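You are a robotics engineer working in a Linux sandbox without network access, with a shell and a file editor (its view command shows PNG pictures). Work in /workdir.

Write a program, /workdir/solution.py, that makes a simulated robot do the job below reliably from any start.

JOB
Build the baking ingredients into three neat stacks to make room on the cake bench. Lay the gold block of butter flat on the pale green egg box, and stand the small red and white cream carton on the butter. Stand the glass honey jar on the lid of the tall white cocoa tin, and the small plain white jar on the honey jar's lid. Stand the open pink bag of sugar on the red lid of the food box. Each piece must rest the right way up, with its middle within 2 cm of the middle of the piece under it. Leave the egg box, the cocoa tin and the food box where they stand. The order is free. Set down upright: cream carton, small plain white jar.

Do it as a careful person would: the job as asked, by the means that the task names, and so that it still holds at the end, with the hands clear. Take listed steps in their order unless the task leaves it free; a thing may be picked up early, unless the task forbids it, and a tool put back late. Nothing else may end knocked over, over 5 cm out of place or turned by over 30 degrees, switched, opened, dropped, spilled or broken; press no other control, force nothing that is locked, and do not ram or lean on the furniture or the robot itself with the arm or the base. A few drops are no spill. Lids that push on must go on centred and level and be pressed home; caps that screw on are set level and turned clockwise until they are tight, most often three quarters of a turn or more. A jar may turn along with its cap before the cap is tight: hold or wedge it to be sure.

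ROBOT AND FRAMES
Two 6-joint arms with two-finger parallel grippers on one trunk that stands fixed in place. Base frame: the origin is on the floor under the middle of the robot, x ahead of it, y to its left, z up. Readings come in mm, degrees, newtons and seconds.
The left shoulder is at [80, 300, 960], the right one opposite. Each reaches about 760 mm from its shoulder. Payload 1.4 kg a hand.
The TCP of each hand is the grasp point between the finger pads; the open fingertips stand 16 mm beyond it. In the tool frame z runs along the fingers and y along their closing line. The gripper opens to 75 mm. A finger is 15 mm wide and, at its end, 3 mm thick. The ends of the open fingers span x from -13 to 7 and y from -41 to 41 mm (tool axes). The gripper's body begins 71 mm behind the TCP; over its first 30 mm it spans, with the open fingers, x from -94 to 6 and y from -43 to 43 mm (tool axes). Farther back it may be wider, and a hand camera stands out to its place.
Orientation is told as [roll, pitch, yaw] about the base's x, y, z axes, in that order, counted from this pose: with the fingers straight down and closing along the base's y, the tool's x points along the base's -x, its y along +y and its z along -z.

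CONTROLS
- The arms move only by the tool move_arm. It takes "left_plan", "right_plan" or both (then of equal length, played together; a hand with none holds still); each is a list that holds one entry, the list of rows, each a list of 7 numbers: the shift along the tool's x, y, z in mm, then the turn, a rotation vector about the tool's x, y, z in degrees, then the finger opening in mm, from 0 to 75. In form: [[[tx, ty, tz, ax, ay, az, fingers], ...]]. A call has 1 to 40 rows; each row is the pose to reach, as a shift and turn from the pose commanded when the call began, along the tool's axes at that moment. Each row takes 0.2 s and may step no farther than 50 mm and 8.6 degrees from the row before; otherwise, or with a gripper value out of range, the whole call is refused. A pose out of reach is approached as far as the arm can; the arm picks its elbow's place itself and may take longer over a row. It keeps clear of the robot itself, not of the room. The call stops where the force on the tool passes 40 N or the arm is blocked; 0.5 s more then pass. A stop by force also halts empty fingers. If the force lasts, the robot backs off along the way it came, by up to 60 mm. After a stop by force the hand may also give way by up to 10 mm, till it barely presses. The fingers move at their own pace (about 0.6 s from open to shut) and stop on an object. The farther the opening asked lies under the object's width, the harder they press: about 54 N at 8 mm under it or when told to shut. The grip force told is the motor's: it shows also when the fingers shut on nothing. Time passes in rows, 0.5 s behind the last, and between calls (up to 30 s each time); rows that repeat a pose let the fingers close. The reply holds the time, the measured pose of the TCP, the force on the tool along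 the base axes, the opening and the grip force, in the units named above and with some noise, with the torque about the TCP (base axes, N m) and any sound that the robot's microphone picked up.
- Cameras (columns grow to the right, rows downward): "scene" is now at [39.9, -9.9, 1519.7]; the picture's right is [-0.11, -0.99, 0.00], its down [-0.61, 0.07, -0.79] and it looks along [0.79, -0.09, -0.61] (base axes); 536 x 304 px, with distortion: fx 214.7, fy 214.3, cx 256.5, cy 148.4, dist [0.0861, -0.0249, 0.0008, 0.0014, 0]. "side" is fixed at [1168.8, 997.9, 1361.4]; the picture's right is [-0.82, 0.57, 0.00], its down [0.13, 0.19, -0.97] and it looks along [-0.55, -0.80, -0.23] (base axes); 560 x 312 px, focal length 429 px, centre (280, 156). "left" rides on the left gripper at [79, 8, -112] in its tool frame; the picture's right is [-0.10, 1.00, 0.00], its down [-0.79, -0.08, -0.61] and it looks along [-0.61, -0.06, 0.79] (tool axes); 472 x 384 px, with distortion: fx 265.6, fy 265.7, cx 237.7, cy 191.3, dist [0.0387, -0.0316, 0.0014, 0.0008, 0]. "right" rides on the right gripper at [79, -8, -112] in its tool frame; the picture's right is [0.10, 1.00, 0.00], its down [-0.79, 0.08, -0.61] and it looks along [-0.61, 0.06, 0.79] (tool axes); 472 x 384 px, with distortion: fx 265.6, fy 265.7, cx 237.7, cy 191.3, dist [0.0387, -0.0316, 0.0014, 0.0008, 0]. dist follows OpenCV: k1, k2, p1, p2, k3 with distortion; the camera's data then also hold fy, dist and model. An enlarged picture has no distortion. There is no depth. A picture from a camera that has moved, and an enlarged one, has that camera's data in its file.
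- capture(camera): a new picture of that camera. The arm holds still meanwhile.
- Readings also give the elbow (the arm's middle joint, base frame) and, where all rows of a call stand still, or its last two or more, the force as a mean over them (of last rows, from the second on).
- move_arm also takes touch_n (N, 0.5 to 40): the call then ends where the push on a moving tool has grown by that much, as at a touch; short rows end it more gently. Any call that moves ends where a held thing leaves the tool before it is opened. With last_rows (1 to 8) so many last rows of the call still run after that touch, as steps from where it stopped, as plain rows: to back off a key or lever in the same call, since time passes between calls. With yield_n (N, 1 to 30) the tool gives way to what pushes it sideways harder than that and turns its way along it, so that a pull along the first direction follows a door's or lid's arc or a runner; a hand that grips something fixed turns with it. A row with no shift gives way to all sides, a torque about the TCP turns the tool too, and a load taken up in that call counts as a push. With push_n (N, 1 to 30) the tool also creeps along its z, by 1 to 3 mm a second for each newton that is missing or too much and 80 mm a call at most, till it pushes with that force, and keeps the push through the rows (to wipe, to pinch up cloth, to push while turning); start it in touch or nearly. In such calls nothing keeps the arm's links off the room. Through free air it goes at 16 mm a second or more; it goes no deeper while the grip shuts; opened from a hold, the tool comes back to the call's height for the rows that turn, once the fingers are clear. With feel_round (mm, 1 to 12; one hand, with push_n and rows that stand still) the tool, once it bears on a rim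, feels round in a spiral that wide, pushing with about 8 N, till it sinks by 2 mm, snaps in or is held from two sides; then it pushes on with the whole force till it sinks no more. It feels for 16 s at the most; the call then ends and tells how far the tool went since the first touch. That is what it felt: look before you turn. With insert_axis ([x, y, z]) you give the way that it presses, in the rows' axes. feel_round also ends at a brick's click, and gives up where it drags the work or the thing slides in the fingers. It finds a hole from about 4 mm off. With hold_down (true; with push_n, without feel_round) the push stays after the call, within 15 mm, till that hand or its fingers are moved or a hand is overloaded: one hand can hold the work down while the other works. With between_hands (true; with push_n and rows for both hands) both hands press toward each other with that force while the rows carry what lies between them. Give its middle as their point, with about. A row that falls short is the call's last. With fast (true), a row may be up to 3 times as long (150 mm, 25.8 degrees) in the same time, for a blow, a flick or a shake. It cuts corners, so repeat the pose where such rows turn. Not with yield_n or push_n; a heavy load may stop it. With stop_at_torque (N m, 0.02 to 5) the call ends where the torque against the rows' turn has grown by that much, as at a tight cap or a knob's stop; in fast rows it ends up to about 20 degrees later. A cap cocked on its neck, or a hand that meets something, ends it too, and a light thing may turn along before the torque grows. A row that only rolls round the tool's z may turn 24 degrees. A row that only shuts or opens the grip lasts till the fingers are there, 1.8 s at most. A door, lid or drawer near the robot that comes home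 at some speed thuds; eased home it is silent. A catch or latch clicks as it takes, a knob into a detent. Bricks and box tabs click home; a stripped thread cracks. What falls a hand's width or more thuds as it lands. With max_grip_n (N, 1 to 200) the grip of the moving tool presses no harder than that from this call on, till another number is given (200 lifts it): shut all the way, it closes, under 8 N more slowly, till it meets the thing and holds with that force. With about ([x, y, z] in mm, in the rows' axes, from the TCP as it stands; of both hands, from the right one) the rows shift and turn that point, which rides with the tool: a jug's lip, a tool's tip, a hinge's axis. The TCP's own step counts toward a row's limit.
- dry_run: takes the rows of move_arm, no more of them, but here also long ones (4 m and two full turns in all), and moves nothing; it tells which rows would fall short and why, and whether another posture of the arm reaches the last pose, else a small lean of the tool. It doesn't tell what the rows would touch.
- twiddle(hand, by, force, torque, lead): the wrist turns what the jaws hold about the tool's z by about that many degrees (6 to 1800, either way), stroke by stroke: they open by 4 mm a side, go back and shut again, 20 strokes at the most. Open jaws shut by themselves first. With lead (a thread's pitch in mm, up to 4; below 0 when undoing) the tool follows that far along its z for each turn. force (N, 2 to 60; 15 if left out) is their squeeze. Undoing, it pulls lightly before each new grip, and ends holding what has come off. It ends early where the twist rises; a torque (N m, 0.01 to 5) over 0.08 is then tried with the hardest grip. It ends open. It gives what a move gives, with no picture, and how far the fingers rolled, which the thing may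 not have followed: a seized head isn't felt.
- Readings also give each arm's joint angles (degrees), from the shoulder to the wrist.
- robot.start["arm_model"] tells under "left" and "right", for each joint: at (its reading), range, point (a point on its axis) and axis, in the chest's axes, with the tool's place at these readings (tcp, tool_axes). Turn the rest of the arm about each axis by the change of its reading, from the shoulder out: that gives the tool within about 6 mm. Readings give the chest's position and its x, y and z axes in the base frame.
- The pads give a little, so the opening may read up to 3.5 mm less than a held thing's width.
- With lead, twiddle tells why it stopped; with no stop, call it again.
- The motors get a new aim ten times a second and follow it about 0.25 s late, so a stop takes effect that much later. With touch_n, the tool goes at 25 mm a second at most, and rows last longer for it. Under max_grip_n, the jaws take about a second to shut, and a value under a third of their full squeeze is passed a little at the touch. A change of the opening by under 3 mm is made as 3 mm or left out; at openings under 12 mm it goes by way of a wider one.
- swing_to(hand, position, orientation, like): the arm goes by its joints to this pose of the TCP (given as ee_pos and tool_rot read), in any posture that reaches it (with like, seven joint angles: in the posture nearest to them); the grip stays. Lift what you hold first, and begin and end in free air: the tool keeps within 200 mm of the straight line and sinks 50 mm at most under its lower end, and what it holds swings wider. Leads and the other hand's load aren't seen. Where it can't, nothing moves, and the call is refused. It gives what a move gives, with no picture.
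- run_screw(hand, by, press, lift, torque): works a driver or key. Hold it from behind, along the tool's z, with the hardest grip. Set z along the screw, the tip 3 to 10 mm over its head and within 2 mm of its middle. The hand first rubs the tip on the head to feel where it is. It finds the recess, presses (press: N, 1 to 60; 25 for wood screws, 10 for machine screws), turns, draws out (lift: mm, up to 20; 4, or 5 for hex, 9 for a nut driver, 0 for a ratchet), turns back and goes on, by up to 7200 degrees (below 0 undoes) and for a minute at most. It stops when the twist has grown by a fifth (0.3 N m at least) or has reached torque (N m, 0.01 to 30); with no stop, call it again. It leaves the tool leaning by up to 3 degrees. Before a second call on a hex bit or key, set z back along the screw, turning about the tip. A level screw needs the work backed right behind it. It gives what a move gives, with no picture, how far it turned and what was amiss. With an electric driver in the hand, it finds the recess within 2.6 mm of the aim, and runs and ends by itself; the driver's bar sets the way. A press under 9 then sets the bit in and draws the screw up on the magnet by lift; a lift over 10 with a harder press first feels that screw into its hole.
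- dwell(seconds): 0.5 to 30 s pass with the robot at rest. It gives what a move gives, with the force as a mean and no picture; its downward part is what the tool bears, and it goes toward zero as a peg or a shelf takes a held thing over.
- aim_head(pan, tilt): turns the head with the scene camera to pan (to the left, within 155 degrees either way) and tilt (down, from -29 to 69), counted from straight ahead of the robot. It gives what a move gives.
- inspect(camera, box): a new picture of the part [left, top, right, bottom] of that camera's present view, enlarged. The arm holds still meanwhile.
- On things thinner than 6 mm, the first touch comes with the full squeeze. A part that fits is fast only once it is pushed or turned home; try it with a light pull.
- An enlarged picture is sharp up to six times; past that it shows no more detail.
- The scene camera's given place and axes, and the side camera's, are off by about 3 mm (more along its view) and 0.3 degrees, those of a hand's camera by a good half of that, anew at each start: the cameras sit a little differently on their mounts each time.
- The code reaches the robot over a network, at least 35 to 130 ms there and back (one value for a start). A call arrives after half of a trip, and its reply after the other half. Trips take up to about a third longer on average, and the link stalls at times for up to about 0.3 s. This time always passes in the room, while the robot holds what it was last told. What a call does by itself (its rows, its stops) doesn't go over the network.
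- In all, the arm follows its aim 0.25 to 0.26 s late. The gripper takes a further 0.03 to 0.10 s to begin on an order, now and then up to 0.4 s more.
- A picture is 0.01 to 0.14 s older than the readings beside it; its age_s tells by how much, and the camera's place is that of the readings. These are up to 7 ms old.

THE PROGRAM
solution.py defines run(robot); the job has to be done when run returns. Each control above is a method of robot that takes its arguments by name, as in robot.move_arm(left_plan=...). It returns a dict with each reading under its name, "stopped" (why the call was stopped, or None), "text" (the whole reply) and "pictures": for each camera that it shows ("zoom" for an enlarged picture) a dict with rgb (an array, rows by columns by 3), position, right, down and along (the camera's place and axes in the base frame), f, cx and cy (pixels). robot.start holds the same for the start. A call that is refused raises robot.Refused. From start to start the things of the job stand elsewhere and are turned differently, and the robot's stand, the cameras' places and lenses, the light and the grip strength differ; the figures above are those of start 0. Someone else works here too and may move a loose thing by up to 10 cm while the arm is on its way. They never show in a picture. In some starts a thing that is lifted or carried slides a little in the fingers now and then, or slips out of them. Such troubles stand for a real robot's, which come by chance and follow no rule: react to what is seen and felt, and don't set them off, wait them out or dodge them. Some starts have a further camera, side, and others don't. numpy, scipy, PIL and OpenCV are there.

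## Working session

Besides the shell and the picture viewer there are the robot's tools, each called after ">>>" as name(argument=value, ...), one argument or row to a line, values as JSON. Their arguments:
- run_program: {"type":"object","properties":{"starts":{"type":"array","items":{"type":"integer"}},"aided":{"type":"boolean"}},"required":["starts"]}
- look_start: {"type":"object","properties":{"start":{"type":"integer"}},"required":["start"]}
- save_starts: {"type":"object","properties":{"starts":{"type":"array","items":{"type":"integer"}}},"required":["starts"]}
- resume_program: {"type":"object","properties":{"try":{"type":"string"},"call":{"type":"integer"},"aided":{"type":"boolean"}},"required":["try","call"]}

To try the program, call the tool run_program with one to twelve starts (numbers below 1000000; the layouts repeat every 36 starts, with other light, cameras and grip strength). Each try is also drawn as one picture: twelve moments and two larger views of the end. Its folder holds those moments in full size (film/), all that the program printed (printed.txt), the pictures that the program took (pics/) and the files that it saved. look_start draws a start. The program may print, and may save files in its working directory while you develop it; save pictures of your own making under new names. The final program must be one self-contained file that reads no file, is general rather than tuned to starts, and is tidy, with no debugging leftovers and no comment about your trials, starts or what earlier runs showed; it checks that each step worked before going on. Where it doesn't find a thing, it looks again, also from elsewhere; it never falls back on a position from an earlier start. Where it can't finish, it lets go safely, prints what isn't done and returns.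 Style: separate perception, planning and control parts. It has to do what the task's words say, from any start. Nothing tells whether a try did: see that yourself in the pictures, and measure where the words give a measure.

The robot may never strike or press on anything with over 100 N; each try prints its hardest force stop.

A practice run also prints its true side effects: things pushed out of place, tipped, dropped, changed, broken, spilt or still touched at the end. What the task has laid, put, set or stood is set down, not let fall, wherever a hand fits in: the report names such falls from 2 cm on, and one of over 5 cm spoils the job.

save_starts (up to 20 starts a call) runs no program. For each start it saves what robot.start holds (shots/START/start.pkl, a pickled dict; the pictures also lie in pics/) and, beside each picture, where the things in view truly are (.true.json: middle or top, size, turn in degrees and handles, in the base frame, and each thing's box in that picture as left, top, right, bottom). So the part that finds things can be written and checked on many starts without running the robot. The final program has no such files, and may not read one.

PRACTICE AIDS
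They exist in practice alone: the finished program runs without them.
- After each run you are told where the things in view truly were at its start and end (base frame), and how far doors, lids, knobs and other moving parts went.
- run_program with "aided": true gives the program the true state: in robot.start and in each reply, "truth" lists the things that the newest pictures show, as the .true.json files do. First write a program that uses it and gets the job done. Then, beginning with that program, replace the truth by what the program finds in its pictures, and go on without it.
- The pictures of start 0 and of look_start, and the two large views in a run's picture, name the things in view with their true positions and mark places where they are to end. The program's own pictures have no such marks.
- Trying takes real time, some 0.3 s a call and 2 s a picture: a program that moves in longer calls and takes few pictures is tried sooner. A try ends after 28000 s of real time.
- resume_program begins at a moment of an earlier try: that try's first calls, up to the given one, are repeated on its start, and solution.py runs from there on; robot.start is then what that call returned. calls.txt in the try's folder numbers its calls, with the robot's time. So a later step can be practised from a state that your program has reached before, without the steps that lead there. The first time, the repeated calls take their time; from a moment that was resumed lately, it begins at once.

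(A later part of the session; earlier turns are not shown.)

```bash
cd /workdir; cat runs/011_start1/log.txt | cut -c1-220
```

```text
[   4.6 #1]   go 3 42.0 l at[ 130.8  519.  1029.1] err[-0.8  1.   0.9  0.1 -0.4  0.9] dq[-0.4 -0.  -0.2 -0.1 -0.2  0.3] load 0.0 open 75.0 f[2.4 0.6 1.2]
[   9.2 #2]   go 3 42.0 r at[ 130.  -518.4 1028.8] err[ 0.  -1.6  1.2 -0.3 -0.5 -0.5] dq[-0.2 -0.  -0.2 -0.2 -0.2  0.2] load 0.0 open 75.0 f[-0.1  1.1 -0.7]
[   9.2 #3] MOVE honey jar:right grip[50.  0. 60.] pick[ 424. -159.  960.   24.] place[ 573.  -355.  1088.5   -6. ] cost 0.0
[  18.3 #4]   go 2 42.0 r at[ 359.1 -191.2  998.6] err[ 1.6  4.1  1.4  0.2 -0.3  1. ] dq[ 0.2  0.6 -0.4 -0.4 -0.5 -0.3] load 0.0 open 75.0 f[-0.8 -0.8  0. ]
[  19.3 #5]   go 1 10.0 r at[ 359.2 -187.   995.7] err[ 1.5 -0.2  4.3  0.1 -0.7 -0.3] dq[ 0.2  0.3 -0.7 -0.5 -0.2 -0.2] load 0.0 open 75.0 f[-2.6 -2.1 -2.2]
[  20.3 #6]   go 1 10.0 r at[ 361.4 -186.1 1000. ] err[-0.6 -1.1 -0.  -0.1 -0.1 -0.3] dq[ 0.3 -0.  -0.5 -0.5  0.2 -0.1] load 0.0 open 75.0 f[-1.1 -0.5 -2.9]
[  20.3 #6]  settled r at[ 361.4 -186.1 1000. ] err[-0.6 -1.1 -0.  -0.1 -0.1 -0.3] dq[ 0.3 -0.  -0.5 -0.5  0.2 -0.1] load 0.0 open 75.0 f[-1.1 -0.5 -2.9]
[  21.8 #8]   go 1 10.0 r at[ 374.  -181.1  993.3] err[-0.7 -0.4 -1.3 -0.2  0.1 -0.5] dq[ 0.5  0.2 -0.5 -0.6  0.5  0.1] load 0.0 open 75.0 f[-2.6 -0.5 -1.1]
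[  22.8 #9]   go 1 10.0 r at[ 374.1 -180.4  993.2] err[-0.7 -1.1 -1.2  0.2  0.2 -0.1] dq[ 0.2  0.1 -0.2 -0.6  0.2  0.1] load 0.0 open 75.0 f[-0.3 -1.3 -0.1]
[  23.8 #10]   go 1 10.0 r at[ 374.5 -180.3  993.7] err[-1.1 -1.2 -1.7  0.2  0.3 -0.1] dq[ 0.  -0.1  0.2 -0.6 -0.   0.3] load 0.0 open 75.0 f[0.3 0.  0.9]
[  24.8 #11]   go 1 10.0 r at[ 374.1 -179.2  993.9] err[-0.7 -2.4 -1.9 -0.2  0.2 -0.4] dq[ 0.1 -0.3  0.5 -0.5  0.4  0.3] load 0.0 open 75.0 f[0.8 1.1 0.7]
[  25.8 #12]   go 1 10.0 r at[ 374.1 -180.6  992.6] err[-0.7 -1.  -0.6 -0.1  0.1 -0.2] dq[ 0.1 -0.4  0.6 -0.4  0.5  0.4] load 0.0 open 75.0 f[1.8 2.  1.2]
[  26.8 #13]   go 1 10.0 r at[ 374.3 -181.   992.6] err[-0.9 -0.5 -0.6 -0.   0.1 -0.1] dq[ 0.  -0.6  0.8 -0.2  0.5  0.4] load 0.0 open 75.0 f[2.1 1.5 0.4]
[  26.8 #13]  settled r at[ 374.3 -181.   992.6] err[-0.9 -0.5 -0.6 -0.   0.1 -0.1] dq[ 0.  -0.6  0.8 -0.2  0.5  0.4] load 0.0 open 75.0 f[2.1 1.5 0.4]
[  29.6 #14]   go 1 10.0 r at[ 419.7 -164.3  956.1] err[ 4.3  5.3  3.9  0.1 -0.5  0.3] dq[ 0.4  0.3 -0.5 -0.5  0.7  0.4] load 0.0 open 75.0 f[-1.7 -1.7 -0.1]
[  30.6 #15]   go 1 10.0 r at[ 425.1 -159.1  961.7] err[-1.1  0.1 -1.7 -0.   0.1  0.2] dq[ 0.4  0.3 -0.2 -0.7  0.5  0.4] load 0.0 open 75.0 f[-2.  -1.5 -0.4]
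[  31.6 #16]   go 1 10.0 r at[ 425.8 -157.8  962.5] err[-1.8 -1.2 -2.5 -0.   0.5  0.3] dq[ 0.1  0.2  0.  -0.4  0.   0.2] load 0.0 open 75.0 f[-1.  -0.9  0.4]
[  32.5 #17]   go 1 10.0 r at[ 425.5 -157.7  962. ] err[-1.5 -1.3 -2.  -0.1  0.5  0.2] dq[-0.   0.2  0.2 -0.1 -0.3  0. ] load 0.0 open 75.0 f[1.1 0.8 0.9]
[  33.5 #18]   go 1 10.0 r at[ 424.6 -156.   961.7] err[-0.6 -3.  -1.7 -0.4  0.3 -0.3] dq[-0.1  0.1  0.4  0.3 -0.1 -0.1] load 0.0 open 75.0 f[-0.3  0.5  1.7]
[  34.5 #19]   go 1 10.0 r at[ 423.5 -157.9  959.5] err[ 0.5 -1.1  0.5 -0.1 -0.1 -0.2] dq[-0.2  0.   0.4  0.2  0.1 -0.1] load 0.0 open 75.0 f[1.8 1.4 0.4]
[  35.5 #20]   go 1 10.0 r at[ 423.9 -159.1  959.4] err[ 0.1  0.1  0.6 -0.1 -0.2 -0. ] dq[-0.1 -0.   0.4  0.2  0.3 -0.2] load 0.0 open 75.0 f[ 0.3  1.3 -0.5]
[  35.5 #20]  settled r at[ 423.9 -159.1  959.4] err[ 0.1  0.1  0.6 -0.1 -0.2 -0. ] dq[-0.1 -0.   0.4  0.2  0.3 -0.2] load 0.0 open 75.0 f[ 0.3  1.3 -0.5]
[  37.1 #21]  fingers (0.0,) {'max_grip_n': 50} r at[ 423.9 -159.1  959.4] err[ 0.1  0.1  0.6 -0.1 -0.2 -0.1] dq[-0.1 -0.   0.4  0.2  0.4 -0.1] load 0.0 open 68.4 f[1.3 1.5 1.9] 46.3
[  39.3 #22]   go 1 10.0 r at[ 424.5 -159.1  960.3] err[-0.5  0.1 -0.3 -0.1  0.1 -0.2] dq[ 0.  -1.2 -1.  -4.3  0.4  0. ] load 4.5 open 68.4 f[-0.5  0.5 -3. ]
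      truth honey jar: [425.0, -159.0, 958.0] -> [420.0, -162.0, 972.0] foot 922.0 yaw -134.0 tilt 2
[  41.1 #23]   go 1 10.0 r at[ 419.8 -161.1  974.4] err[ 4.2  2.1 15.6  0.7 -2.1 -0.2] dq[ 0.1 -2.2 -2.2 -4.5  0.5  0. ] load 4.5 open 68.4 f[ 0.3  0.4 -7.8]
      truth honey jar: [420.0, -162.0, 972.0] -> [423.0, -162.0, 986.0] foot 938.0 yaw -135.0 tilt 1
[  42.1 #24]   go 1 10.0 r at[ 422.9 -161.8  989.6] err[ 1.1  2.8  0.4  0.3 -0.2  0.3] dq[ 0.1 -1.9 -2.3 -5.2  0.2  0.1] load 6.7 open 68.4 f[-0.4  0.  -6.6]
      truth honey jar: [423.0, -162.0, 986.0] -> [424.0, -162.0, 988.0] foot 940.0 yaw -135.0 tilt 0
[  43.1 #25]   go 1 10.0 r at[ 424.  -161.7  991.5] err[ 0.   2.7 -1.5  0.2  0.   0.5] dq[ 0.2 -1.6 -2.1 -5.7 -0.1  0.1] load 6.7 open 68.4 f[-0.6 -1.3 -7.2]
      truth honey jar: [424.0, -162.0, 988.0] -> [424.0, -160.0, 989.0] foot 940.0 yaw -135.0 tilt 0
[  44.1 #26]   go 1 10.0 r at[ 423.6 -160.   991.8] err[ 0.4  1.  -1.8  0.2  0.   0.2] dq[ 0.2 -1.3 -1.9 -6.2 -0.2  0.2] load 6.5 open 68.4 f[-1.2 -1.4 -5.7]
[  44.1 #26]  settled r at[ 423.6 -160.   991.8] err[ 0.4  1.  -1.8  0.2  0.   0.2] dq[ 0.2 -1.3 -1.9 -6.2 -0.2  0.2] load 6.5 open 68.4 f[-1.2 -1.4 -5.7]
      truth honey jar: [424.0, -160.0, 989.0] -> [569.0, -347.0, 1121.0] foot 1073.0 yaw -164.0 tilt 0
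[  50.9 #27]   go 3 24.0 r at[ 569.1 -347.3 1124.5] err[ 3.9 -7.7 -6.   0.1  0.2 -1.1] dq[-0.2 -1.3 -2.1 -6.5  0.3  0.3] load 6.5 open 68.4 f[-6.4  0.6 -7.9]
      truth honey jar: [569.0, -347.0, 1121.0] -> [573.0, -357.0, 1115.0] foot 1066.0 yaw -165.0 tilt 1
[  51.9 #28]   go 1 10.0 r at[ 573.3 -356.4 1118.3] err[-0.3  1.4  0.2 -0.2 -0.1  0.2] dq[-0.  -1.4 -1.8 -6.6  0.4  0.2] load 5.9 open 68.4 f[-4.3  0.2 -6.9]
[  51.9 #28]  settled r at[ 573.3 -356.4 1118.3] err[-0.3  1.4  0.2 -0.2 -0.1  0.2] dq[-0.  -1.4 -1.8 -6.6  0.4  0.2] load 5.9 open 68.4 f[-4.3  0.2 -6.9]
      truth honey jar: [573.0, -357.0, 1115.0] -> [578.0, -357.0, 1094.0] foot 1045.0 yaw -165.0 tilt 1
[  53.5 #29]   go 1 10.0 r at[ 577.9 -357.2 1098.1] err[-4.9  2.2  0.4 -0.2 -0.1  0.3] dq[-0.  -2.5 -0.6 -6.8  0.3  0.1] load 5.9 open 68.4 f[ 3.9  0.7 -2.4]
      truth honey jar: [578.0, -357.0, 1094.0] -> [576.0, -357.0, 1088.0] foot 1039.0 yaw -165.0 tilt 1
[  54.5 #30]   go 1 10.0 r at[ 575.9 -357.  1091.6] err[-2.9  2.   6.9 -0.2 -0.6  0.3] dq[ 0.1 -3.4 -0.4 -6.7  0.3 -0. ] load 5.9 open 68.4 f[ 6.1 -0.8 -2.7]
      truth honey jar: [576.0, -357.0, 1088.0] -> [572.0, -357.0, 1095.0] foot 1047.0 yaw -165.0 tilt 1
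[  55.5 #31]   go 1 10.0 r at[ 571.8 -356.7 1099.2] err[ 1.2  1.7 -0.7 -0.   0.3  0.2] dq[ 0.2 -3.  -1.1 -6.1  0.4  0. ] load 6.7 open 68.4 f[ 8.  -0.5 -0.1]
[  56.5 #32]   go 1 10.0 r at[ 572.  -356.9 1099.7] err[ 1.   1.9 -1.2  0.   0.4  0.3] dq[ 0.3 -2.6 -1.6 -5.6  0.3 -0.1] load 6.6 open 68.4 f[ 5.4 -1.2 -2.3]
      truth honey jar: [572.0, -357.0, 1095.0] -> [572.0, -355.0, 1095.0] foot 1046.0 yaw -165.0 tilt 1
[  57.5 #33]   go 1 10.0 r at[ 571.9 -355.5 1099. ] err[ 1.1  0.5 -0.5  0.   0.2  0.1] dq[ 0.3 -2.2 -2.2 -5.2  0.2 -0.1] load 6.5 open 68.4 f[-2.2 -1.  -7.4]
[  57.5 #33]  settled r at[ 571.9 -355.5 1099. ] err[ 1.1  0.5 -0.5  0.   0.2  0.1] dq[ 0.3 -2.2 -2.2 -5.2  0.2 -0.1] load 6.5 open 68.4 f[-2.2 -1.  -7.4]
      truth honey jar: [572.0, -355.0, 1095.0] -> [575.0, -355.0, 1087.0] foot 1039.0 yaw -165.0 tilt 0
[  59.1 #34]   go 1 5.0 r at[ 574.5 -354.8 1091.4] err[-1.5 -0.2 -5.9  0.1  0.7  0.1] dq[ 0.1 -2.6 -0.8 -5.8  0.1 -0.1] load 6.5 open 68.4 f[ 5.2 -2.  -1.3]
[  62.1 #35]   go 1 10.0 r at[ 573.3 -354.5 1088.2] err[-0.3 -0.5 -2.7  0.3  0.4  0.1] dq[ 0.1 -0.   0.5  1.4 -0.1  0. ] load 0.0 open 68.4 f[-5.2 -0.6 -3.5]
[  63.7 #36]  fingers (75.0,) {} r at[ 572.4 -353.8 1087.1] err[ 0.6 -1.2 -1.6  0.1  0.1 -0.1] dq[ 0.2 -0.   0.4  1.   0.3  0. ] load 0.0 open 75.0 f[1.6 0.8 0.7] 0.0
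[  67.1 #37]   go 1 10.0 r at[ 504.7 -346.9 1120.7] err[-0.6 -0.8  4.8  0.1 -0.9 -0.2] dq[ 0.1 -0.8  0.5  0.8  0.1 -0. ] load 0.0 open 75.0 f[ 2.9 -0.3  1.8]
[  73.2 #38]   go 2 42.0 r at[ 129.6 -513.  1028.4] err[ 0.4 -7.   1.6 -1.1 -0.9 -0.5] dq[-0.2  0.1 -0.3  0.3 -0.1 -0.3] load 0.0 open 75.0 f[-0.5  2.6 -3.1]
[  73.2 #39] MOVE bag of sugar:right grip[75.  0. 85.] pick[442. -57. 985.   0.] place[ 610.  -40. 1053.   24.] cost 2.0
[  81.3 #40]   go 2 42.0 r at[357.8 -61.  986.7] err[ 4.5  4.   5.3  1.9 -0.9 -0.3] dq[-0.1  0.5 -0.5 -0.4  0.   0.1] load 0.0 open 75.0 f[-2.  -0.3  0.4]
[  82.3 #41]   go 1 10.0 r at[360.7 -55.6 992.3] err[ 1.6 -1.4 -0.3  0.2 -0.1 -0.2] dq[-0.3  0.6 -0.3 -1.  -0.1  0. ] load 0.0 open 75.0 f[-1.9 -3.5  0.9]
[  83.3 #42]   go 1 10.0 r at[361.9 -55.4 992.4] err[ 0.4 -1.6 -0.4 -0.2  0.  -0.1] dq[-0.3  0.5 -0.1 -1.1 -0.1 -0.2] load 0.0 open 75.0 f[-2.7 -2.3 -0.2]
[  83.3 #42]  settled r at[361.9 -55.4 992.4] err[ 0.4 -1.6 -0.4 -0.2  0.  -0.1] dq[-0.3  0.5 -0.1 -1.1 -0.1 -0.2] load 0.0 open 75.0 f[-2.7 -2.3 -0.2]
[  84.8 #44]   go 1 10.0 r at[377.7 -56.5 990.4] err[ 0.6 -0.5  0.2 -0.7  0.   0.3] dq[-0.3  0.6 -0.3 -1.1 -0.3 -0.6] load 0.0 open 75.0 f[-2.  -2.6  0.3]
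[  85.8 #45]   go 1 10.0 r at[378.8 -56.7 991.2] err[-0.5 -0.3 -0.6 -0.2  0.1 -0.1] dq[-0.2  0.6 -0.4 -0.8 -0.1 -0.6] load 0.0 open 75.0 f[-2.3 -0.7  0.4]
[  85.8 #45]  settled r at[378.8 -56.7 991.2] err[-0.5 -0.3 -0.6 -0.2  0.1 -0.1] dq[-0.2  0.6 -0.4 -0.8 -0.1 -0.6] load 0.0 open 75.0 f[-2.3 -0.7  0.4]
[  88.6 #46]   go 1 10.0 r at[441.7 -58.1 984.5] err[ 0.3  1.1  0.5 -0.1  0.1 -0. ] dq[-0.2  0.6 -0.7 -0.5 -0.2 -0.6] load 0.0 open 75.0 f[-2.9 -2.4 -0.3]
[  89.6 #47]   go 1 10.0 r at[443.4 -56.6 986.6] err[-1.4 -0.4 -1.6  0.   0.4 -0.1] dq[-0.1  0.4 -0.5  0.1 -0.1 -0.1] load 0.0 open 75.0 f[-2.  -2.5  0.4]
[  90.6 #48]   go 1 10.0 r at[443.4 -56.5 986.4] err[-1.4 -0.5 -1.4  0.1  0.3 -0.1] dq[-0.   0.3 -0.4  0.6  0.1  0.2] load 0.0 open 75.0 f[-2.7 -1.3  1.2]
[  91.6 #49]   go 1 10.0 r at[442.3 -57.1 982.6] err[-0.3  0.1  2.4  0.4 -0.4 -0.1] dq[ 0.1  0.1 -0.3  0.1  0.3  0.2] load 0.0 open 75.0 f[-0.8 -0.5 -0.6]
[  92.6 #50]   go 1 10.0 r at[442.7 -57.7 984.3] err[-0.7  0.7  0.7  0.1 -0.1  0.2] dq[ 0.1 -0.  -0.2  0.1  0.   0.2] load 0.0 open 75.0 f[1.3 1.5 0.3]
[  93.6 #51]   go 1 10.0 r at[442.8 -57.4 984.6] err[-0.8  0.4  0.4  0.  -0.   0.1] dq[ 0.1 -0.2 -0.1  0.1  0.2  0.3] load 0.0 open 75.0 f[ 0.4  1.2 -0.4]
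[  93.6 #51]  settled r at[442.8 -57.4 984.6] err[-0.8  0.4  0.4  0.  -0.   0.1] dq[ 0.1 -0.2 -0.1  0.1  0.2  0.3] load 0.0 open 75.0 f[ 0.4  1.2 -0.4]
[  95.4 #52]  fingers (0.0,) {'max_grip_n': 50} r at[442.7 -56.9 984.6] err[-0.7 -0.1  0.4 -0.1 -0.1 -0. ] dq[ 0.2 -0.2 -0.1 -0.1  0.3  0.1] load 0.0 open 59.5 f[1.2 1.7 0.5] 45.0
[  98.2 #53]   go 1 10.0 r at[442.9 -56.5 985.8] err[-0.9 -0.5 -0.8 -0.4  0.1  0. ] dq[ 0.2 -1.9 -1.6 -6.2  0.8 -0.1] load 6.0 open 59.5 f[ 0.2  0.4 -6.2]
      truth bag of sugar: [442.0, -57.0, 979.0] -> [438.0, -61.0, 983.0] foot 910.0 yaw 0.0 tilt 4
[ 100.0 #54]   go 1 10.0 r at[439.3 -59.8 990.6] err[ 2.7  2.8 24.4  2.2 -2.8 -0.1] dq[ 0.2 -3.6 -3.  -7.3  1.  -0.5] load 6.0 open 59.5 f[  0.5  -0.3 -12.7]
      truth bag of sugar: [438.0, -61.0, 983.0] -> [438.0, -59.0, 996.0] foot 925.0 yaw 0.0 tilt 3
[ 101.0 #55]   go 1 10.0 r at[ 440.1  -59.3 1004.7] err[ 1.9  2.3 10.3  1.7 -1.7 -0.1] dq[ 0.1 -3.9 -3.4 -9.4  1.  -0.5] load 9.4 open 59.5 f[ -0.8  -0.3 -11.7]
      truth bag of sugar: [438.0, -59.0, 996.0] -> [439.0, -58.0, 1001.0] foot 930.0 yaw 0.0 tilt 2
[ 102.0 #56]   go 1 10.0 r at[ 440.8  -58.5 1009.4] err[ 1.2  1.5  5.6  1.  -1.1 -0.1] dq[  0.2  -3.8  -3.5 -10.9   1.2  -0.6] load 10.8 open 59.5 f[  0.8   0.  -12. ]
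      truth bag of sugar: [439.0, -58.0, 1001.0] -> [440.0, -57.0, 1006.0] foot 936.0 yaw 1.0 tilt 1
[ 103.0 #57]   go 1 10.0 r at[ 442.1  -57.4 1014.7] err[-0.1  0.4  0.3  0.3 -0.3 -0.2] dq[  0.3  -3.7  -3.4 -11.4   1.5  -0.6] load 11.6 open 59.5 f[  0.1   0.6 -13.1]
[ 103.0 #57]  settled r at[ 442.1  -57.4 1014.7] err[-0.1  0.4  0.3  0.3 -0.3 -0.2] dq[  0.3  -3.7  -3.4 -11.4   1.5  -0.6] load 11.6 open 59.5 f[  0.1   0.6 -13.1]
      truth bag of sugar: [440.0, -57.0, 1006.0] -> [590.0, -44.0, 1048.0] foot 974.0 yaw 24.0 tilt 7
      ! stopped stopped in row 17 (right hand): the arm was blocked; the commanded pose is now the measured one
Trouble: the right arm stopped: stopped in row 17 (right hand): the arm was blocked; the commanded pose is now the measured one.
      truth bag of sugar: [590.0, -44.0, 1048.0] -> [599.0, -41.0, 1046.0] foot 974.0 yaw 24.0 tilt 4
[ 109.8 #59]   go 1 10.0 r at[ 602.4  -38.1 1055.9] err[ 2.4 -1.  28.6  2.  -3.9 -0.8] dq[ 0.2 -1.4 -0.6 -2.4  0.7  0.1] load 0.0 open 59.5 f[ 3.6  2.7 -4.8]
      truth bag of sugar: [599.0, -41.0, 1046.0] -> [597.0, -43.0, 1046.0] foot 974.0 yaw 24.0 tilt 3
[ 111.4 #60]  fingers (75.0,) {} r at[ 611.1  -34.4 1114.3] err[ -6.3  -4.7 -29.8  -3.1   6.4  -0.5] dq[ 0.1 -0.3  0.5  7.   0.5  0.1] load 0.0 open 74.6 f[ 0.2 -0.2 -2.7] 0.0
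[ 113.6 #61]   go 1 10.0 r at[ 577.1  -52.9 1127.9] err[ -9.   -1.9 -39.9  -3.9   8.2  -0.1] dq[ 0.2 -0.2  0.7  8.6  0.3  0.1] load 0.0 open 74.6 f[3.5 1.4 1.6]
[ 122.0 #62]   go 1 42.0 r at[ 153.7 -507.9  973.2] err[-23.7 -12.1  56.8  -4.1   9.   -0.2] dq[  0.8   1.3 -14.5  12.5   9.9  -0.7] load 0.0 open 74.6 f[ 0.4  2.6 -1.9]
[ 122.0 #63] MOVE bag of sugar:right grip[75.  0. 95.] pick[ 597.  -43. 1049.   24.] place[ 612.  -39. 1053.   24.] cost 0.0
[ 132.6 #64]   go 2 42.0 r at[ 535.7  -71.2 1077.5] err[-11.5  -4.2 -35.5  -3.9   8.5   0.4] dq[-0.1 -2.8  2.5  9.6 -0.4  0.3] load 0.0 open 74.6 f[-3.8 -0.5  1. ]
[ 133.6 #65]   go 1 10.0 r at[ 530.1  -72.9 1060. ] err[ -5.9  -2.5 -18.   -2.5   5.3   0.1] dq[-0.1 -4.4  3.1 11.2 -0.2  0.5] load 0.0 open 74.6 f[ 3.3  1.3 -1.6]
[ 134.6 #66]   go 1 10.0 r at[ 529.9  -72.6 1060. ] err[ -5.7  -2.8 -18.   -2.5   5.3  -0. ] dq[-0.1 -4.4  3.1 11.2 -0.1  0.6] load 0.0 open 74.6 f[ 2.6  2.4 -1.6]
[ 135.6 #67]   go 1 10.0 r at[ 529.9  -72.6 1060. ] err[ -5.7  -2.8 -18.   -2.5   5.3  -0.1] dq[-0.  -4.4  3.1 11.2 -0.   0.7] load 0.0 open 74.6 f[ 3.5  0.7 -1.7]
[ 136.6 #68]   go 1 10.0 r at[ 529.7  -72.5 1060.4] err[ -5.5  -2.9 -18.4  -2.8   5.2  -0.1] dq[ 0.  -4.4  3.1 11.1  0.1  0.5] load 0.0 open 74.6 f[ 2.2  2.3 -1.3]
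[ 137.6 #69]   go 1 10.0 r at[ 529.6  -72.5 1060.3] err[ -5.5  -2.9 -18.3  -2.8   5.2  -0.1] dq[ 0.1 -4.4  3.1 11.2  0.2  0.4] load 0.0 open 74.6 f[ 2.5  1.6 -1.2]
[ 138.6 #70]   go 1 10.0 r at[ 529.5  -72.6 1060.6] err[ -5.3  -2.8 -18.5  -2.8   5.1  -0.1] dq[ 0.1 -4.2  3.1 10.9  0.3  0.2] load 0.0 open 74.6 f[ 1.8  1.5 -1.6]
[ 138.6 #70]  settled r at[ 529.5  -72.6 1060.6] err[ -5.3  -2.8 -18.5  -2.8   5.1  -0.1] dq[ 0.1 -4.2  3.1 10.9  0.3  0.2] load 0.0 open 74.6 f[ 1.8  1.5 -1.6]
[ 140.0 #72]   go 1 10.0 r at[ 539.5  -67.4 1071.7] err[ -0.8  -1.6 -28.2  -3.1   5.8  -0.1] dq[ 0.  -2.5  2.6 10.3  0.2  0.2] load 0.0 open 74.6 f[-3.5 -2.1  0.2]
[ 141.2 #73]   go 1 10.0 r at[ 539.8  -67.5 1071.5] err[ -1.1  -1.4 -28.   -3.1   5.7  -0. ] dq[-0.  -2.5  2.7 10.2 -0.   0.1] load 0.0 open 74.6 f[-4.7 -1.5 -1.6]
[ 142.2 #74]   go 1 10.0 r at[ 539.9  -67.5 1071.2] err[ -1.2  -1.5 -27.7  -3.    5.6  -0. ] dq[-0.1 -2.6  2.7 10.2 -0.1 -0.1] load 0.0 open 74.6 f[-3.  -1.3 -0.4]
[ 143.2 #75]   go 1 10.0 r at[ 539.9  -67.5 1071.1] err[ -1.2  -1.5 -27.6  -3.    5.6  -0. ] dq[-0.  -2.6  2.7 10.3 -0.1 -0.2] load 0.0 open 74.6 f[-3.1 -0.2  0. ]
< truncated 15 characters >go 1 10.0 r at[ 540.3  -67.8 1070.2] err[ -1.6  -1.2 -26.8  -2.7   5.7   0. ] dq[-0.1 -2.7  2.7 10.2 -0.1 -0.1] load 0.0 open 74.6 f[-2.2 -0.7 -0.9]
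[ 145.2 #77]   go 1 10.0 r at[ 540.5  -68.  1070.2] err[ -1.7  -0.9 -26.8  -2.7   5.7  -0.1] dq[-0.1 -2.7  2.7 10.2  0.   0. ] load 0.0 open 74.6 f[-2.5 -0.5  1. ]
[ 146.2 #78]   go 1 10.0 r at[ 540.5  -68.  1070.2] err[ -1.8  -0.9 -26.8  -2.7   5.7  -0.1] dq[-0.1 -2.7  2.7 10.2 -0.   0.2] load 0.0 open 74.6 f[-2.7 -0.2  0.5]
[ 146.2 #78]  settled r at[ 540.5  -68.  1070.2] err[ -1.8  -0.9 -26.8  -2.7   5.7  -0.1] dq[-0.1 -2.7  2.7 10.2 -0.   0.2] load 0.0 open 74.6 f[-2.7 -0.2  0.5]
[ 149.0 #79]   go 1 10.0 r at[ 597.1  -43.3 1091.4] err[ -0.1   0.3 -42.4  -2.8   5.9   0.1] dq[-0.1 -0.8  3.7  7.6 -0.1  0.2] load 0.0 open 74.6 f[-5.2 -2.2 -0.2]
[ 149.9 #80]   go 1 10.0 r at[ 601.6  -41.4 1073.8] err[ -4.6  -1.6 -24.8  -1.9   4.1   0.1] dq[-0.1 -1.   4.2  6.9 -0.2  0.3] load 0.0 open 74.6 f[-3.8 -1.2  2.1]
[ 150.9 #81]   go 1 10.0 r at[ 601.3  -40.6 1074. ] err[ -4.3  -2.4 -25.   -2.1   4.1  -0.3] dq[ 0.  -1.   4.1  7.   0.2  0.1] load 0.0 open 74.6 f[-3.6 -0.9 -0.7]
[ 152.0 #82]   go 1 10.0 r at[ 601.5  -41.2 1074.2] err[ -4.5  -1.8 -25.2  -2.1   4.1  -0.1] dq[ 0.1 -1.2  4.1  7.   0.2  0.1] load 0.0 open 74.6 f[-2.8 -1.2 -0.3]
[ 153.0 #83]   go 1 10.0 r at[ 601.4  -41.2 1074.3] err[ -4.4  -1.8 -25.3  -2.1   4.1  -0.1] dq[ 0.1 -1.3  4.1  7.   0.5 -0.1] load 0.0 open 74.6 f[-1.  -0.4  0.1]
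[ 154.0 #84]   go 1 10.0 r at[ 601.4  -41.2 1074.4] err[ -4.4  -1.8 -25.4  -2.1   4.1  -0.1] dq[ 0.2 -1.3  4.1  7.   0.6 -0.2] load 0.0 open 74.6 f[-2.1  0.   0.2]
[ 155.0 #85]   go 1 10.0 r at[ 601.8  -42.2 1074.3] err[ -4.8  -0.8 -25.3  -1.9   4.1   0.2] dq[ 0.2 -1.4  4.2  6.9  0.4  0.1] load 0.0 open 74.6 f[-1.5 -1.3 -1.8]
[ 155.0 #85]  settled r at[ 601.8  -42.2 1074.3] err[ -4.8  -0.8 -25.3  -1.9   4.1   0.2] dq[ 0.2 -1.4  4.2  6.9  0.4  0.1] load 0.0 open 74.6 f[-1.5 -1.3 -1.8]
[ 156.8 #86]  fingers (0.0,) {'max_grip_n': 50} r at[ 602.   -41.8 1074.9] err[ -5.   -1.2 -25.9  -1.9   4.1   0.1] dq[ 0.2 -1.5  4.3  6.8  0.7 -0.1] load 0.0 open 59.9 f[-0.7 -0.3 -0.4] 44.8
[ 159.6 #87]   go 1 10.0 r at[ 601.5  -42.1 1077.6] err[ -4.5  -0.9 -28.6  -2.2   4.7   0.1] dq[ 0.2 -3.8  2.1 -0.8  0.6  0. ] load 6.0 open 59.9 f[ 2.  -0.2 -4.2]
      truth bag of sugar: [597.0, -43.0, 1046.0] -> [592.0, -46.0, 1046.0] foot 974.0 yaw 24.0 tilt 4
      ! stopped stopped in row 6 (right hand): the arm was blocked; the commanded pose is now the measured one
Trouble: the right arm stopped: stopped in row 6 (right hand): the arm was blocked; the commanded pose is now the measured one.
[ 162.9 #89]   go 1 10.0 r at[ 597.9  -43.5 1075.4] err[-0.9  0.5  0.5 -0.4  0.8  0. ] dq[ 0.1 -0.4 -0.4  1.7  0.1  0.1] load 0.0 open 59.7 f[-1.   0.3 -1.6]
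      truth bag of sugar: [593.0, -46.0, 1046.0] -> [591.0, -48.0, 1045.0] foot 973.0 yaw 24.0 tilt 3
[ 164.5 #90]  fingers (75.0,) {} r at[ 597.8  -43.4 1075.5] err[-0.8  0.4  0.4 -0.3  0.8  0. ] dq[ 0.1 -0.4 -0.4  1.7  0.2  0.1] load 0.0 open 74.8 f[ 0.1  1.4 -0.6] 0.1
[ 166.7 #91]   go 1 10.0 r at[ 563.5  -60.4 1068.2] err[-2.9  1.2  4.2  0.1 -0.1  0. ] dq[ 0.2 -0.7  0.1  0.4  0.4  0.1] load 0.0 open 74.8 f[ 2.7  1.3 -1. ]
      truth bag of sugar: [591.0, -48.0, 1045.0] -> [586.0, -49.0, 1045.0] foot 973.0 yaw 31.0 tilt 3
[ 175.1 #92]   go 1 42.0 r at[ 131.2 -518.2 1025.6] err[-1.2 -1.8  4.4 -0.   0.8  0. ] dq[ 0.3  0.7 -1.6  1.1  0.9  0.1] load 0.0 open 74.8 f[-0.4  2.6 -2.4]
[ 175.1 #93] MOVE bag of sugar:right grip[75.  0. 85.] pick[ 586.  -49. 1048.   31.] place[ 612.  -39. 1053.   24.] cost 0.0
      truth food box: [612.0, -39.0, 940.0] -> [606.0, -38.0, 940.0] foot 910.0 yaw -84.0 tilt 0
[ 185.5 #94]   go 2 42.0 r at[ 514.5  -90.7 1056.2] err[ 3.2  0.6 -1.2 -0.2  0.   0.4] dq[-0.4  0.8 -0.7  0.1 -0.5 -0.3] load 0.0 open 74.8 f[-5.3 -1.6 -0.5]
[ 186.5 #95]   go 1 10.0 r at[ 516.7  -88.  1053.5] err[ 1.  -2.1  1.4 -0.2 -0.1 -0.5] dq[-0.2  0.6 -0.9  0.4 -0.1 -0.5] load 0.0 open 74.8 f[-4.4 -1.4 -0.1]
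[ 187.5 #96]   go 1 10.0 r at[ 517.6  -88.7 1054.7] err[ 0.1 -1.3  0.2  0.   0.2 -0.3] dq[-0.3  0.5 -0.9  0.7 -0.  -0.3] load 0.0 open 74.8 f[-3.7 -1.1 -1.7]
[ 187.5 #96]  settled r at[ 517.6  -88.7 1054.7] err[ 0.1 -1.3  0.2  0.   0.2 -0.3] dq[-0.3  0.5 -0.9  0.7 -0.  -0.3] load 0.0 open 74.8 f[-3.7 -1.1 -1.7]
[ 189.0 #98]   go 1 10.0 r at[ 532.   -83.2 1055.1] err[-0.7  1.4 -1.6 -0.1  0.4 -0.2] dq[ 0.   0.7 -1.   0.8  0.2 -0.3] load 0.0 open 74.8 f[-4.5 -2.3 -1.2]
[ 190.0 #99]   go 1 10.0 r at[ 532.8  -83.8 1055.5] err[-1.5  2.  -1.9  0.   0.3  0.1] dq[ 0.2  0.7 -0.7  0.7  0.5 -0.1] load 0.0 open 74.8 f[-3.1 -1.8 -0.6]
[ 191.0 #100]   go 1 10.0 r at[ 532.7  -83.2 1055.4] err[-1.3  1.4 -1.8  0.1  0.2  0.3] dq[ 0.2  0.8 -0.5  0.6  0.3  0. ] load 0.0 open 74.8 f[-1.5 -2.   0.7]
[ 192.0 #101]   go 1 10.0 r at[ 532.5  -81.7 1055. ] err[-1.2 -0.1 -1.5  0.1  0.2  0.4] dq[ 0.1  0.7 -0.1  0.4 -0.3  0.1] load 0.0 open 74.8 f[-1.3  0.2  2.9]
[ 193.0 #102]   go 1 10.0 r at[ 532.   -81.  1054.7] err[-0.6 -0.8 -1.2  0.1  0.1  0.1] dq[-0.   0.6  0.2  0.2 -0.4  0.2] load 0.0 open 74.8 f[ 0.6 -0.3  1.6]
[ 194.0 #103]   go 1 10.0 r at[ 530.7  -80.  1053.6] err[ 0.6 -1.8 -0.  -0.1  0.  -0.3] dq[-0.   0.5  0.2  0.4 -0.2  0.2] load 0.0 open 74.8 f[0.8 0.1 1.7]
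[ 195.0 #104]   go 1 10.0 r at[ 530.3  -80.2 1052.4] err[ 1.  -1.7  1.2 -0.  -0.  -0.3] dq[-0.1  0.5 -0.   0.6 -0.   0.1] load 0.0 open 74.8 f[-1.9  0.2  1.8]
[ 195.0 #104]  settled r at[ 530.3  -80.2 1052.4] err[ 1.  -1.7  1.2 -0.  -0.  -0.3] dq[-0.1  0.5 -0.   0.6 -0.   0.1] load 0.0 open 74.8 f[-1.9  0.2  1.8]
[ 197.8 #105]   go 1 10.0 r at[ 585.5  -52.8 1046.7] err[ 0.5  3.8  1.3 -0.   0.1 -0.3] dq[ 0.3  0.8 -0.6  0.9  0.5  0.2] load 0.0 open 74.8 f[-3.9 -2.8 -0.7]
[ 198.8 #106]   go 1 10.0 r at[ 586.   -48.4 1049. ] err[-0.  -0.6 -1.  -0.1  0.2  0.1] dq[ 0.2  0.8 -0.5  1.   0.3  0.2] load 0.0 open 74.8 f[-3.4 -2.6 -0.3]
[ 198.8 #106]  settled r at[ 586.   -48.4 1049. ] err[-0.  -0.6 -1.  -0.1  0.2  0.1] dq[ 0.2  0.8 -0.5  1.   0.3  0.2] load 0.0 open 74.8 f[-3.4 -2.6 -0.3]
[ 200.6 #107]  fingers (0.0,) {'max_grip_n': 50} r at[ 585.9  -48.  1048.9] err[ 0.1 -1.  -0.9 -0.1  0.1  0. ] dq[ 0.3  0.8 -0.5  1.1  0.5  0.2] load 0.0 open 60.1 f[-4.1 -2.2  0.1] 44.5
[ 203.4 #108]   go 1 10.0 r at[ 586.5  -48.  1051.3] err[-0.5 -1.  -3.3 -0.2  0.4  0.1] dq[ 0.2 -1.5 -2.3 -7.   0.2  0.2] load 6.0 open 60.1 f[-1.9 -1.9 -6.5]
[ 205.2 #109]   go 1 10.0 r at[ 586.9  -47.9 1053.3] err[-0.9 -1.1 24.7  1.1 -2.7  0.1] dq[ 0.3 -3.4 -3.1 -7.7  0.3  0.2] load 6.0 open 59.7 f[ -1.1  -0.3 -10.3]
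      truth bag of sugar: [587.0, -48.0, 1046.0] -> [584.0, -49.0, 1046.0] foot 973.0 yaw 32.0 tilt 4
      ! stopped stopped in row 2 (right hand): the arm was blocked; the commanded pose is now the measured one
Trouble: the right arm stopped: stopped in row 2 (right hand): the arm was blocked; the commanded pose is now the measured one.
[ 207.7 #111]   go 1 10.0 r at[ 583.8  -49.2 1051.1] err[ 2.2  0.2 26.9  1.6 -3.9  0.1] dq[-0.  -1.2 -0.6 -2.3 -0.1 -0. ] load 0.0 open 59.7 f[ 1.   0.9 -3.5]
      truth bag of sugar: [584.0, -49.0, 1046.0] -> [584.0, -51.0, 1045.0] foot 973.0 yaw 32.0 tilt 3
[ 209.2 #112]  fingers (75.0,) {} r at[ 586.3  -48.1 1064.4] err[-0.3 -0.9 13.6  0.6 -1.5  0.1] dq[-0.  -0.9 -0.4 -0.3 -0.1 -0. ] load 0.0 open 74.8 f[ 1.6  1.4 -1.4] 0.1
[ 211.3 #113]   go 1 10.0 r at[ 553.2  -66.4 1080.6] err[-1.3 -3.1  0.9 -0.1 -0.1  0.1] dq[-0.2 -0.5  0.5 -0.1 -0.4 -0.1] load 0.0 open 74.8 f[3.1 1.2 0.2]
[ 219.4 #114]   go 1 42.0 r at[ 131.6 -517.2 1025. ] err[-1.6 -2.8  5.  -0.2  1.  -0.1] dq[ 0.3  0.8 -1.8  1.2  1.   0.2] load 0.0 open 74.8 f[-0.3  1.  -2.1]
[ 219.4 #115] MOVE bag of sugar:right grip[75.  0. 85.] pick[ 584.  -51. 1048.   32.] place[ 606.  -38. 1053.   30.] cost 0.1
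[ 229.2 #116]   go 2 42.0 r at[ 514.6  -94.6 1056.8] err[ 1.8  1.4 -1.8 -0.3  0.2  0.4] dq[-0.2  0.6 -0.6  0.3 -0.3 -0.3] load 0.0 open 74.8 f[-3.8  0.1  0.2]
[ 230.2 #117]   go 1 10.0 r at[ 516.6  -93.  1056.4] err[-0.2 -0.2 -1.4 -0.2  0.3  0.1] dq[-0.2  0.6 -0.6  0.7 -0.4 -0.3] load 0.0 open 74.8 f[-3.1 -1.3 -1.1]
[ 230.2 #117]  settled r at[ 516.6  -93.  1056.4] err[-0.2 -0.2 -1.4 -0.2  0.3  0.1] dq[-0.2  0.6 -0.6  0.7 -0.4 -0.3] load 0.0 open 74.8 f[-3.1 -1.3 -1.1]
[ 231.7 #119]   go 1 10.0 r at[ 530.6  -85.7 1057.1] err[-0.7  0.9 -3.5 -0.3  0.5 -0.1] dq[ 0.1  0.7 -0.5  0.7 -0.  -0.3] load 0.0 open 74.8 f[-4.2 -1.5 -0.4]
[ 232.7 #120]   go 1 10.0 r at[ 530.8  -84.9 1054.7] err[-0.9  0.1 -1.2 -0.2  0.3 -0.2] dq[ 0.2  0.6 -0.5  1.2  0.4 -0.3] load 0.0 open 74.8 f[-2.4 -1.5  0.6]
[ 233.7 #121]   go 1 10.0 r at[ 530.3  -84.8 1052.1] err[-0.4 -0.   1.5  0.1 -0.4  0.1] dq[ 0.2  0.4 -0.3  0.8  0.2 -0.4] load 0.0 open 74.8 f[-2.4 -1.4 -0.4]
[ 234.8 #122]   go 1 10.0 r at[ 530.4  -84.8 1052.1] err[-0.5 -0.   1.5  0.2 -0.3  0.2] dq[ 0.1  0.3 -0.1  0.5 -0.1 -0.3] load 0.0 open 74.8 f[-0.8 -2.1 -0.8]
[ 235.8 #123]   go 1 10.0 r at[ 530.5  -84.3 1053.3] err[-0.5 -0.5  0.2  0.   0.1  0.1] dq[ 0.1  0.2 -0.1  0.6 -0.  -0.2] load 0.0 open 74.8 f[ 2.2  0.7 -0.1]
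[ 235.8 #123]  settled r at[ 530.5  -84.3 1053.3] err[-0.5 -0.5  0.2  0.   0.1  0.1] dq[ 0.1  0.2 -0.1  0.6 -0.  -0.2] load 0.0 open 74.8 f[ 2.2  0.7 -0.1]
[ 238.6 #124]   go 1 10.0 r at[ 583.4  -52.1 1052.8] err[ 0.6  1.1 -4.8 -0.1  0.7 -0.2] dq[ 0.3  0.8 -0.3  0.9  0.3 -0.2] load 0.0 open 74.8 f[-4.5 -2.3 -0.4]
[ 239.6 #125]   go 1 10.0 r at[ 583.6  -51.  1047.8] err[ 0.4 -0.   0.2  0.1  0.2 -0.2] dq[ 0.3  0.8 -0.5  1.1  0.5  0. ] load 0.0 open 74.8 f[-3.8 -2.9 -0.3]
[ 239.6 #125]  settled r at[ 583.6  -51.  1047.8] err[ 0.4 -0.   0.2  0.1  0.2 -0.2] dq[ 0.3  0.8 -0.5  1.1  0.5  0. ] load 0.0 open 74.8 f[-3.8 -2.9 -0.3]
[ 241.4 #126]  fingers (0.0,) {'max_grip_n': 50} r at[ 583.5  -50.1 1048. ] err[ 0.5 -0.9 -0.   0.1  0.2  0.2] dq[ 0.1  0.8 -0.5  1.1 -0.2 -0.1] load 0.0 open 60.1 f[-3.5 -2.   0.6] 44.9
[ 244.2 #127]   go 1 10.0 r at[ 583.9  -49.9 1050.5] err[ 0.1 -1.1 -2.5 -0.1  0.4  0.2] dq[ 0.1 -1.5 -2.3 -7.  -0.2 -0.1] load 6.0 open 60.1 f[-1.1 -0.9 -4.4]
      truth bag of sugar: [584.0, -51.0, 1045.0] -> [585.0, -50.0, 1046.0] foot 973.0 yaw 33.0 tilt 4
[ 246.0 #128]   go 1 10.0 r at[ 585.   -49.6 1052.8] err[-1.  -1.4 25.2  1.2 -2.4  0.4] dq[ 0.  -3.4 -3.2 -7.2 -0.4 -0.1] load 6.0 open 59.8 f[-1.4 -1.4 -9.9]
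      truth bag of sugar: [585.0, -50.0, 1046.0] -> [582.0, -51.0, 1046.0] foot 973.0 yaw 33.0 tilt 4
      ! stopped stopped in row 2 (right hand): the arm was blocked; the commanded pose is now the measured one
Trouble: the right arm stopped: stopped in row 2 (right hand): the arm was blocked; the commanded pose is now the measured one.
[ 248.6 #130]   go 1 10.0 r at[ 581.8  -50.5 1050.5] err[ 2.2 -0.5 27.5  1.8 -3.9  0.2] dq[-0.2 -1.3 -0.5 -2.4 -0.4  0. ] load 0.0 open 59.7 f[ 0.5  0.9 -3.3]
      truth bag of sugar: [582.0, -51.0, 1046.0] -> [581.0, -53.0, 1045.0] foot 973.0 yaw 33.0 tilt 3
[ 250.2 #131]  fingers (75.0,) {} r at[ 582.5  -49.2 1065.3] err[ 1.5 -1.8 12.7  0.7 -1.5 -0.1] dq[-0.1 -0.6 -0.5 -0.5 -0.1 -0. ] load 0.0 open 74.8 f[ 1.   0.3 -2. ] 0.1
[ 252.2 #132]   go 1 10.0 r at[ 550.9  -68.5 1078.9] err[-0.7 -3.6  2.5  0.1 -0.4 -0.2] dq[-0.2 -0.6  0.5 -0.3 -0.1 -0.1] load 0.0 open 74.8 f[4.1 2.  0.4]
[ 260.4 #133]   go 1 42.0 r at[ 133.1 -518.4 1026.3] err[-3.1 -1.6  3.7  0.1  1.1 -0.3] dq[ 0.   0.7 -1.4  1.2  0.9  0.1] load 0.0 open 74.8 f[-1.   2.5 -2. ]
[ 260.4 #134] MOVE bag of sugar:right grip[75.  0. 85.] pick[ 581.  -53. 1048.   33.] place[ 606.  -38. 1053.   30.] cost 0.1
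[ 270.4 #135]   go 2 42.0 r at[ 511.7  -98.1 1056. ] err[ 2.5  1.7 -1.  -0.1 -0.1  0.2] dq[-0.1  0.7 -0.5 -0.3  0.  -0.2] load 0.0 open 74.8 f[-4.8 -1.1 -1.2]
[ 271.4 #136]   go 1 10.0 r at[ 514.   -97.2 1054.6] err[ 0.2  0.8  0.4 -0.1 -0.2  0.1] dq[-0.   0.8 -0.6 -0.4 -0.1 -0.4] load 0.0 open 74.8 f[-3.  -1.4 -0.4]
[ 271.4 #136]  settled r at[ 514.   -97.2 1054.6] err[ 0.2  0.8  0.4 -0.1 -0.2  0.1] dq[-0.   0.8 -0.6 -0.4 -0.1 -0.4] load 0.0 open 74.8 f[-3.  -1.4 -0.4]
[ 272.9 #138]   go 1 10.0 r at[ 528.6  -88.9 1055.3] err[-1.1  1.2 -1.7 -0.3  0.3 -0.2] dq[ 0.2  0.7 -0.4  0.   0.5 -0.3] load 0.0 open 74.8 f[-1.8 -1.3  2.3]
[ 273.9 #139]   go 1 10.0 r at[ 528.3  -87.7 1055.4] err[-0.8  0.  -1.9 -0.3  0.3 -0.3] dq[ 0.4  0.6 -0.2  0.3  0.8 -0.4] load 0.0 open 74.8 f[-2.7 -2.8  0.9]
[ 274.9 #140]   go 1 10.0 r at[ 528.2  -87.  1055.1] err[-0.7 -0.8 -1.5 -0.   0.4  0.2] dq[ 0.2  0.5 -0.1  0.6  0.4 -0.3] load 0.0 open 74.8 f[-1.1 -1.5 -0.5]
[ 275.9 #141]   go 1 10.0 r at[ 528.1  -87.  1054.5] err[-0.6 -0.7 -0.9  0.   0.2  0.2] dq[ 0.1  0.5  0.   0.8  0.1 -0.2] load 0.0 open 74.8 f[ 0.  -0.1  0.5]
[ 276.9 #142]   go 1 10.0 r at[ 528.1  -87.  1054.5] err[-0.6 -0.7 -0.9  0.   0.2  0.2] dq[-0.1  0.4  0.1  0.9 -0.3 -0.1] load 0.0 open 74.8 f[0.  0.7 0.3]
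[ 277.9 #143]   go 1 10.0 r at[ 526.8  -86.1 1052.4] err[ 0.7 -1.6  1.2  0.2 -0.3 -0.3] dq[-0.1  0.3  0.2  0.5 -0.1 -0. ] load 0.0 open 74.8 f[-1.4  0.1 -0.3]
[ 278.9 #144]   go 1 10.0 r at[ 526.7  -85.8 1052.5] err[ 0.9 -1.9  1.1  0.2 -0.3 -0.4] dq[-0.2  0.2  0.4  0.2  0.1  0.1] load 0.0 open 74.8 f[0.4 0.9 0.1]
[ 278.9 #144]  settled r at[ 526.7  -85.8 1052.5] err[ 0.9 -1.9  1.1  0.2 -0.3 -0.4] dq[-0.2  0.2  0.4  0.2  0.1  0.1] load 0.0 open 74.8 f[0.4 0.9 0.1]
[ 281.7 #145]   go 1 10.0 r at[ 580.3  -57.2 1048.9] err[ 0.7  4.2 -0.9  0.1  0.3 -0.3] dq[ 0.3  0.8 -0.4  0.9  0.6  0.2] load 0.0 open 74.8 f[-4.5 -1.8 -1. ]
[ 282.7 #146]   go 1 10.0 r at[ 582.   -53.  1047.3] err[-1.   0.   0.7  0.   0.2 -0. ] dq[ 0.3  0.5 -0.4  1.3  0.6  0.3] load 0.0 open 74.8 f[-5.5 -3.5 -0.4]
[ 282.7 #146]  settled r at[ 582.   -53.  1047.3] err[-1.   0.   0.7  0.   0.2 -0. ] dq[ 0.3  0.5 -0.4  1.3  0.6  0.3] load 0.0 open 74.8 f[-5.5 -3.5 -0.4]
[ 284.4 #147]  fingers (0.0,) {'max_grip_n': 50} r at[ 581.3  -52.1 1047. ] err[-0.3 -0.9  1.  -0.2 -0.1  0.1] dq[ 0.2  0.6 -0.4  1.2  0.4 -0. ] load 0.0 open 60.1 f[-3.9 -2.8  0.1] 44.2
[ 287.2 #148]   go 1 10.0 r at[ 581.7  -52.1 1049.3] err[-0.7 -0.9 -1.3 -0.3  0.2  0.2] dq[ 0.2 -1.7 -2.3 -6.7  0.2  0. ] load 6.0 open 59.9 f[-2.5 -1.7 -3.4]
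      ! stopped stopped in row 6 (right hand): the arm was blocked; the commanded pose is now the measured one
Trouble: the right arm stopped: stopped in row 6 (right hand): the arm was blocked; the commanded pose is now the measured one.
[ 290.5 #150]   go 1 10.0 r at[ 580.9  -52.2 1048.1] err[ 0.1 -0.8  3.1 -0.  -1.2  0.2] dq[-0.1 -0.1  0.5 -1.4 -0.2 -0.6] load 0.0 open 59.7 f[1.1 0.7 0.7]
[ 292.1 #151]  fingers (75.0,) {} r at[ 581.   -51.9 1049.6] err[ 0.  -1.1  1.5 -0.2 -0.7  0.1] dq[-0.  -0.1  0.3 -0.6 -0.1 -0.4] load 0.0 open 74.8 f[1.8 1.4 0.3] 0.1
[ 294.1 #152]   go 1 10.0 r at[ 548.2  -71.1 1051.7] err[-0.6 -3.6  2.9 -0.3 -0.6  0.1] dq[-0.3 -0.5  0.3 -0.1 -0.5 -0.5] load 0.0 open 74.8 f[4.2 2.7 0.3]
[ 302.4 #153]   go 1 42.0 r at[ 132.  -517.9 1026.2] err[-2.  -2.1  3.8 -0.2  0.8  0. ] dq[ 0.2  0.6 -1.3  0.9  0.7 -0.1] load 0.0 open 74.8 f[-0.2  2.2 -1.4]
[ 302.4 #153] END cpu 44.925726704
```

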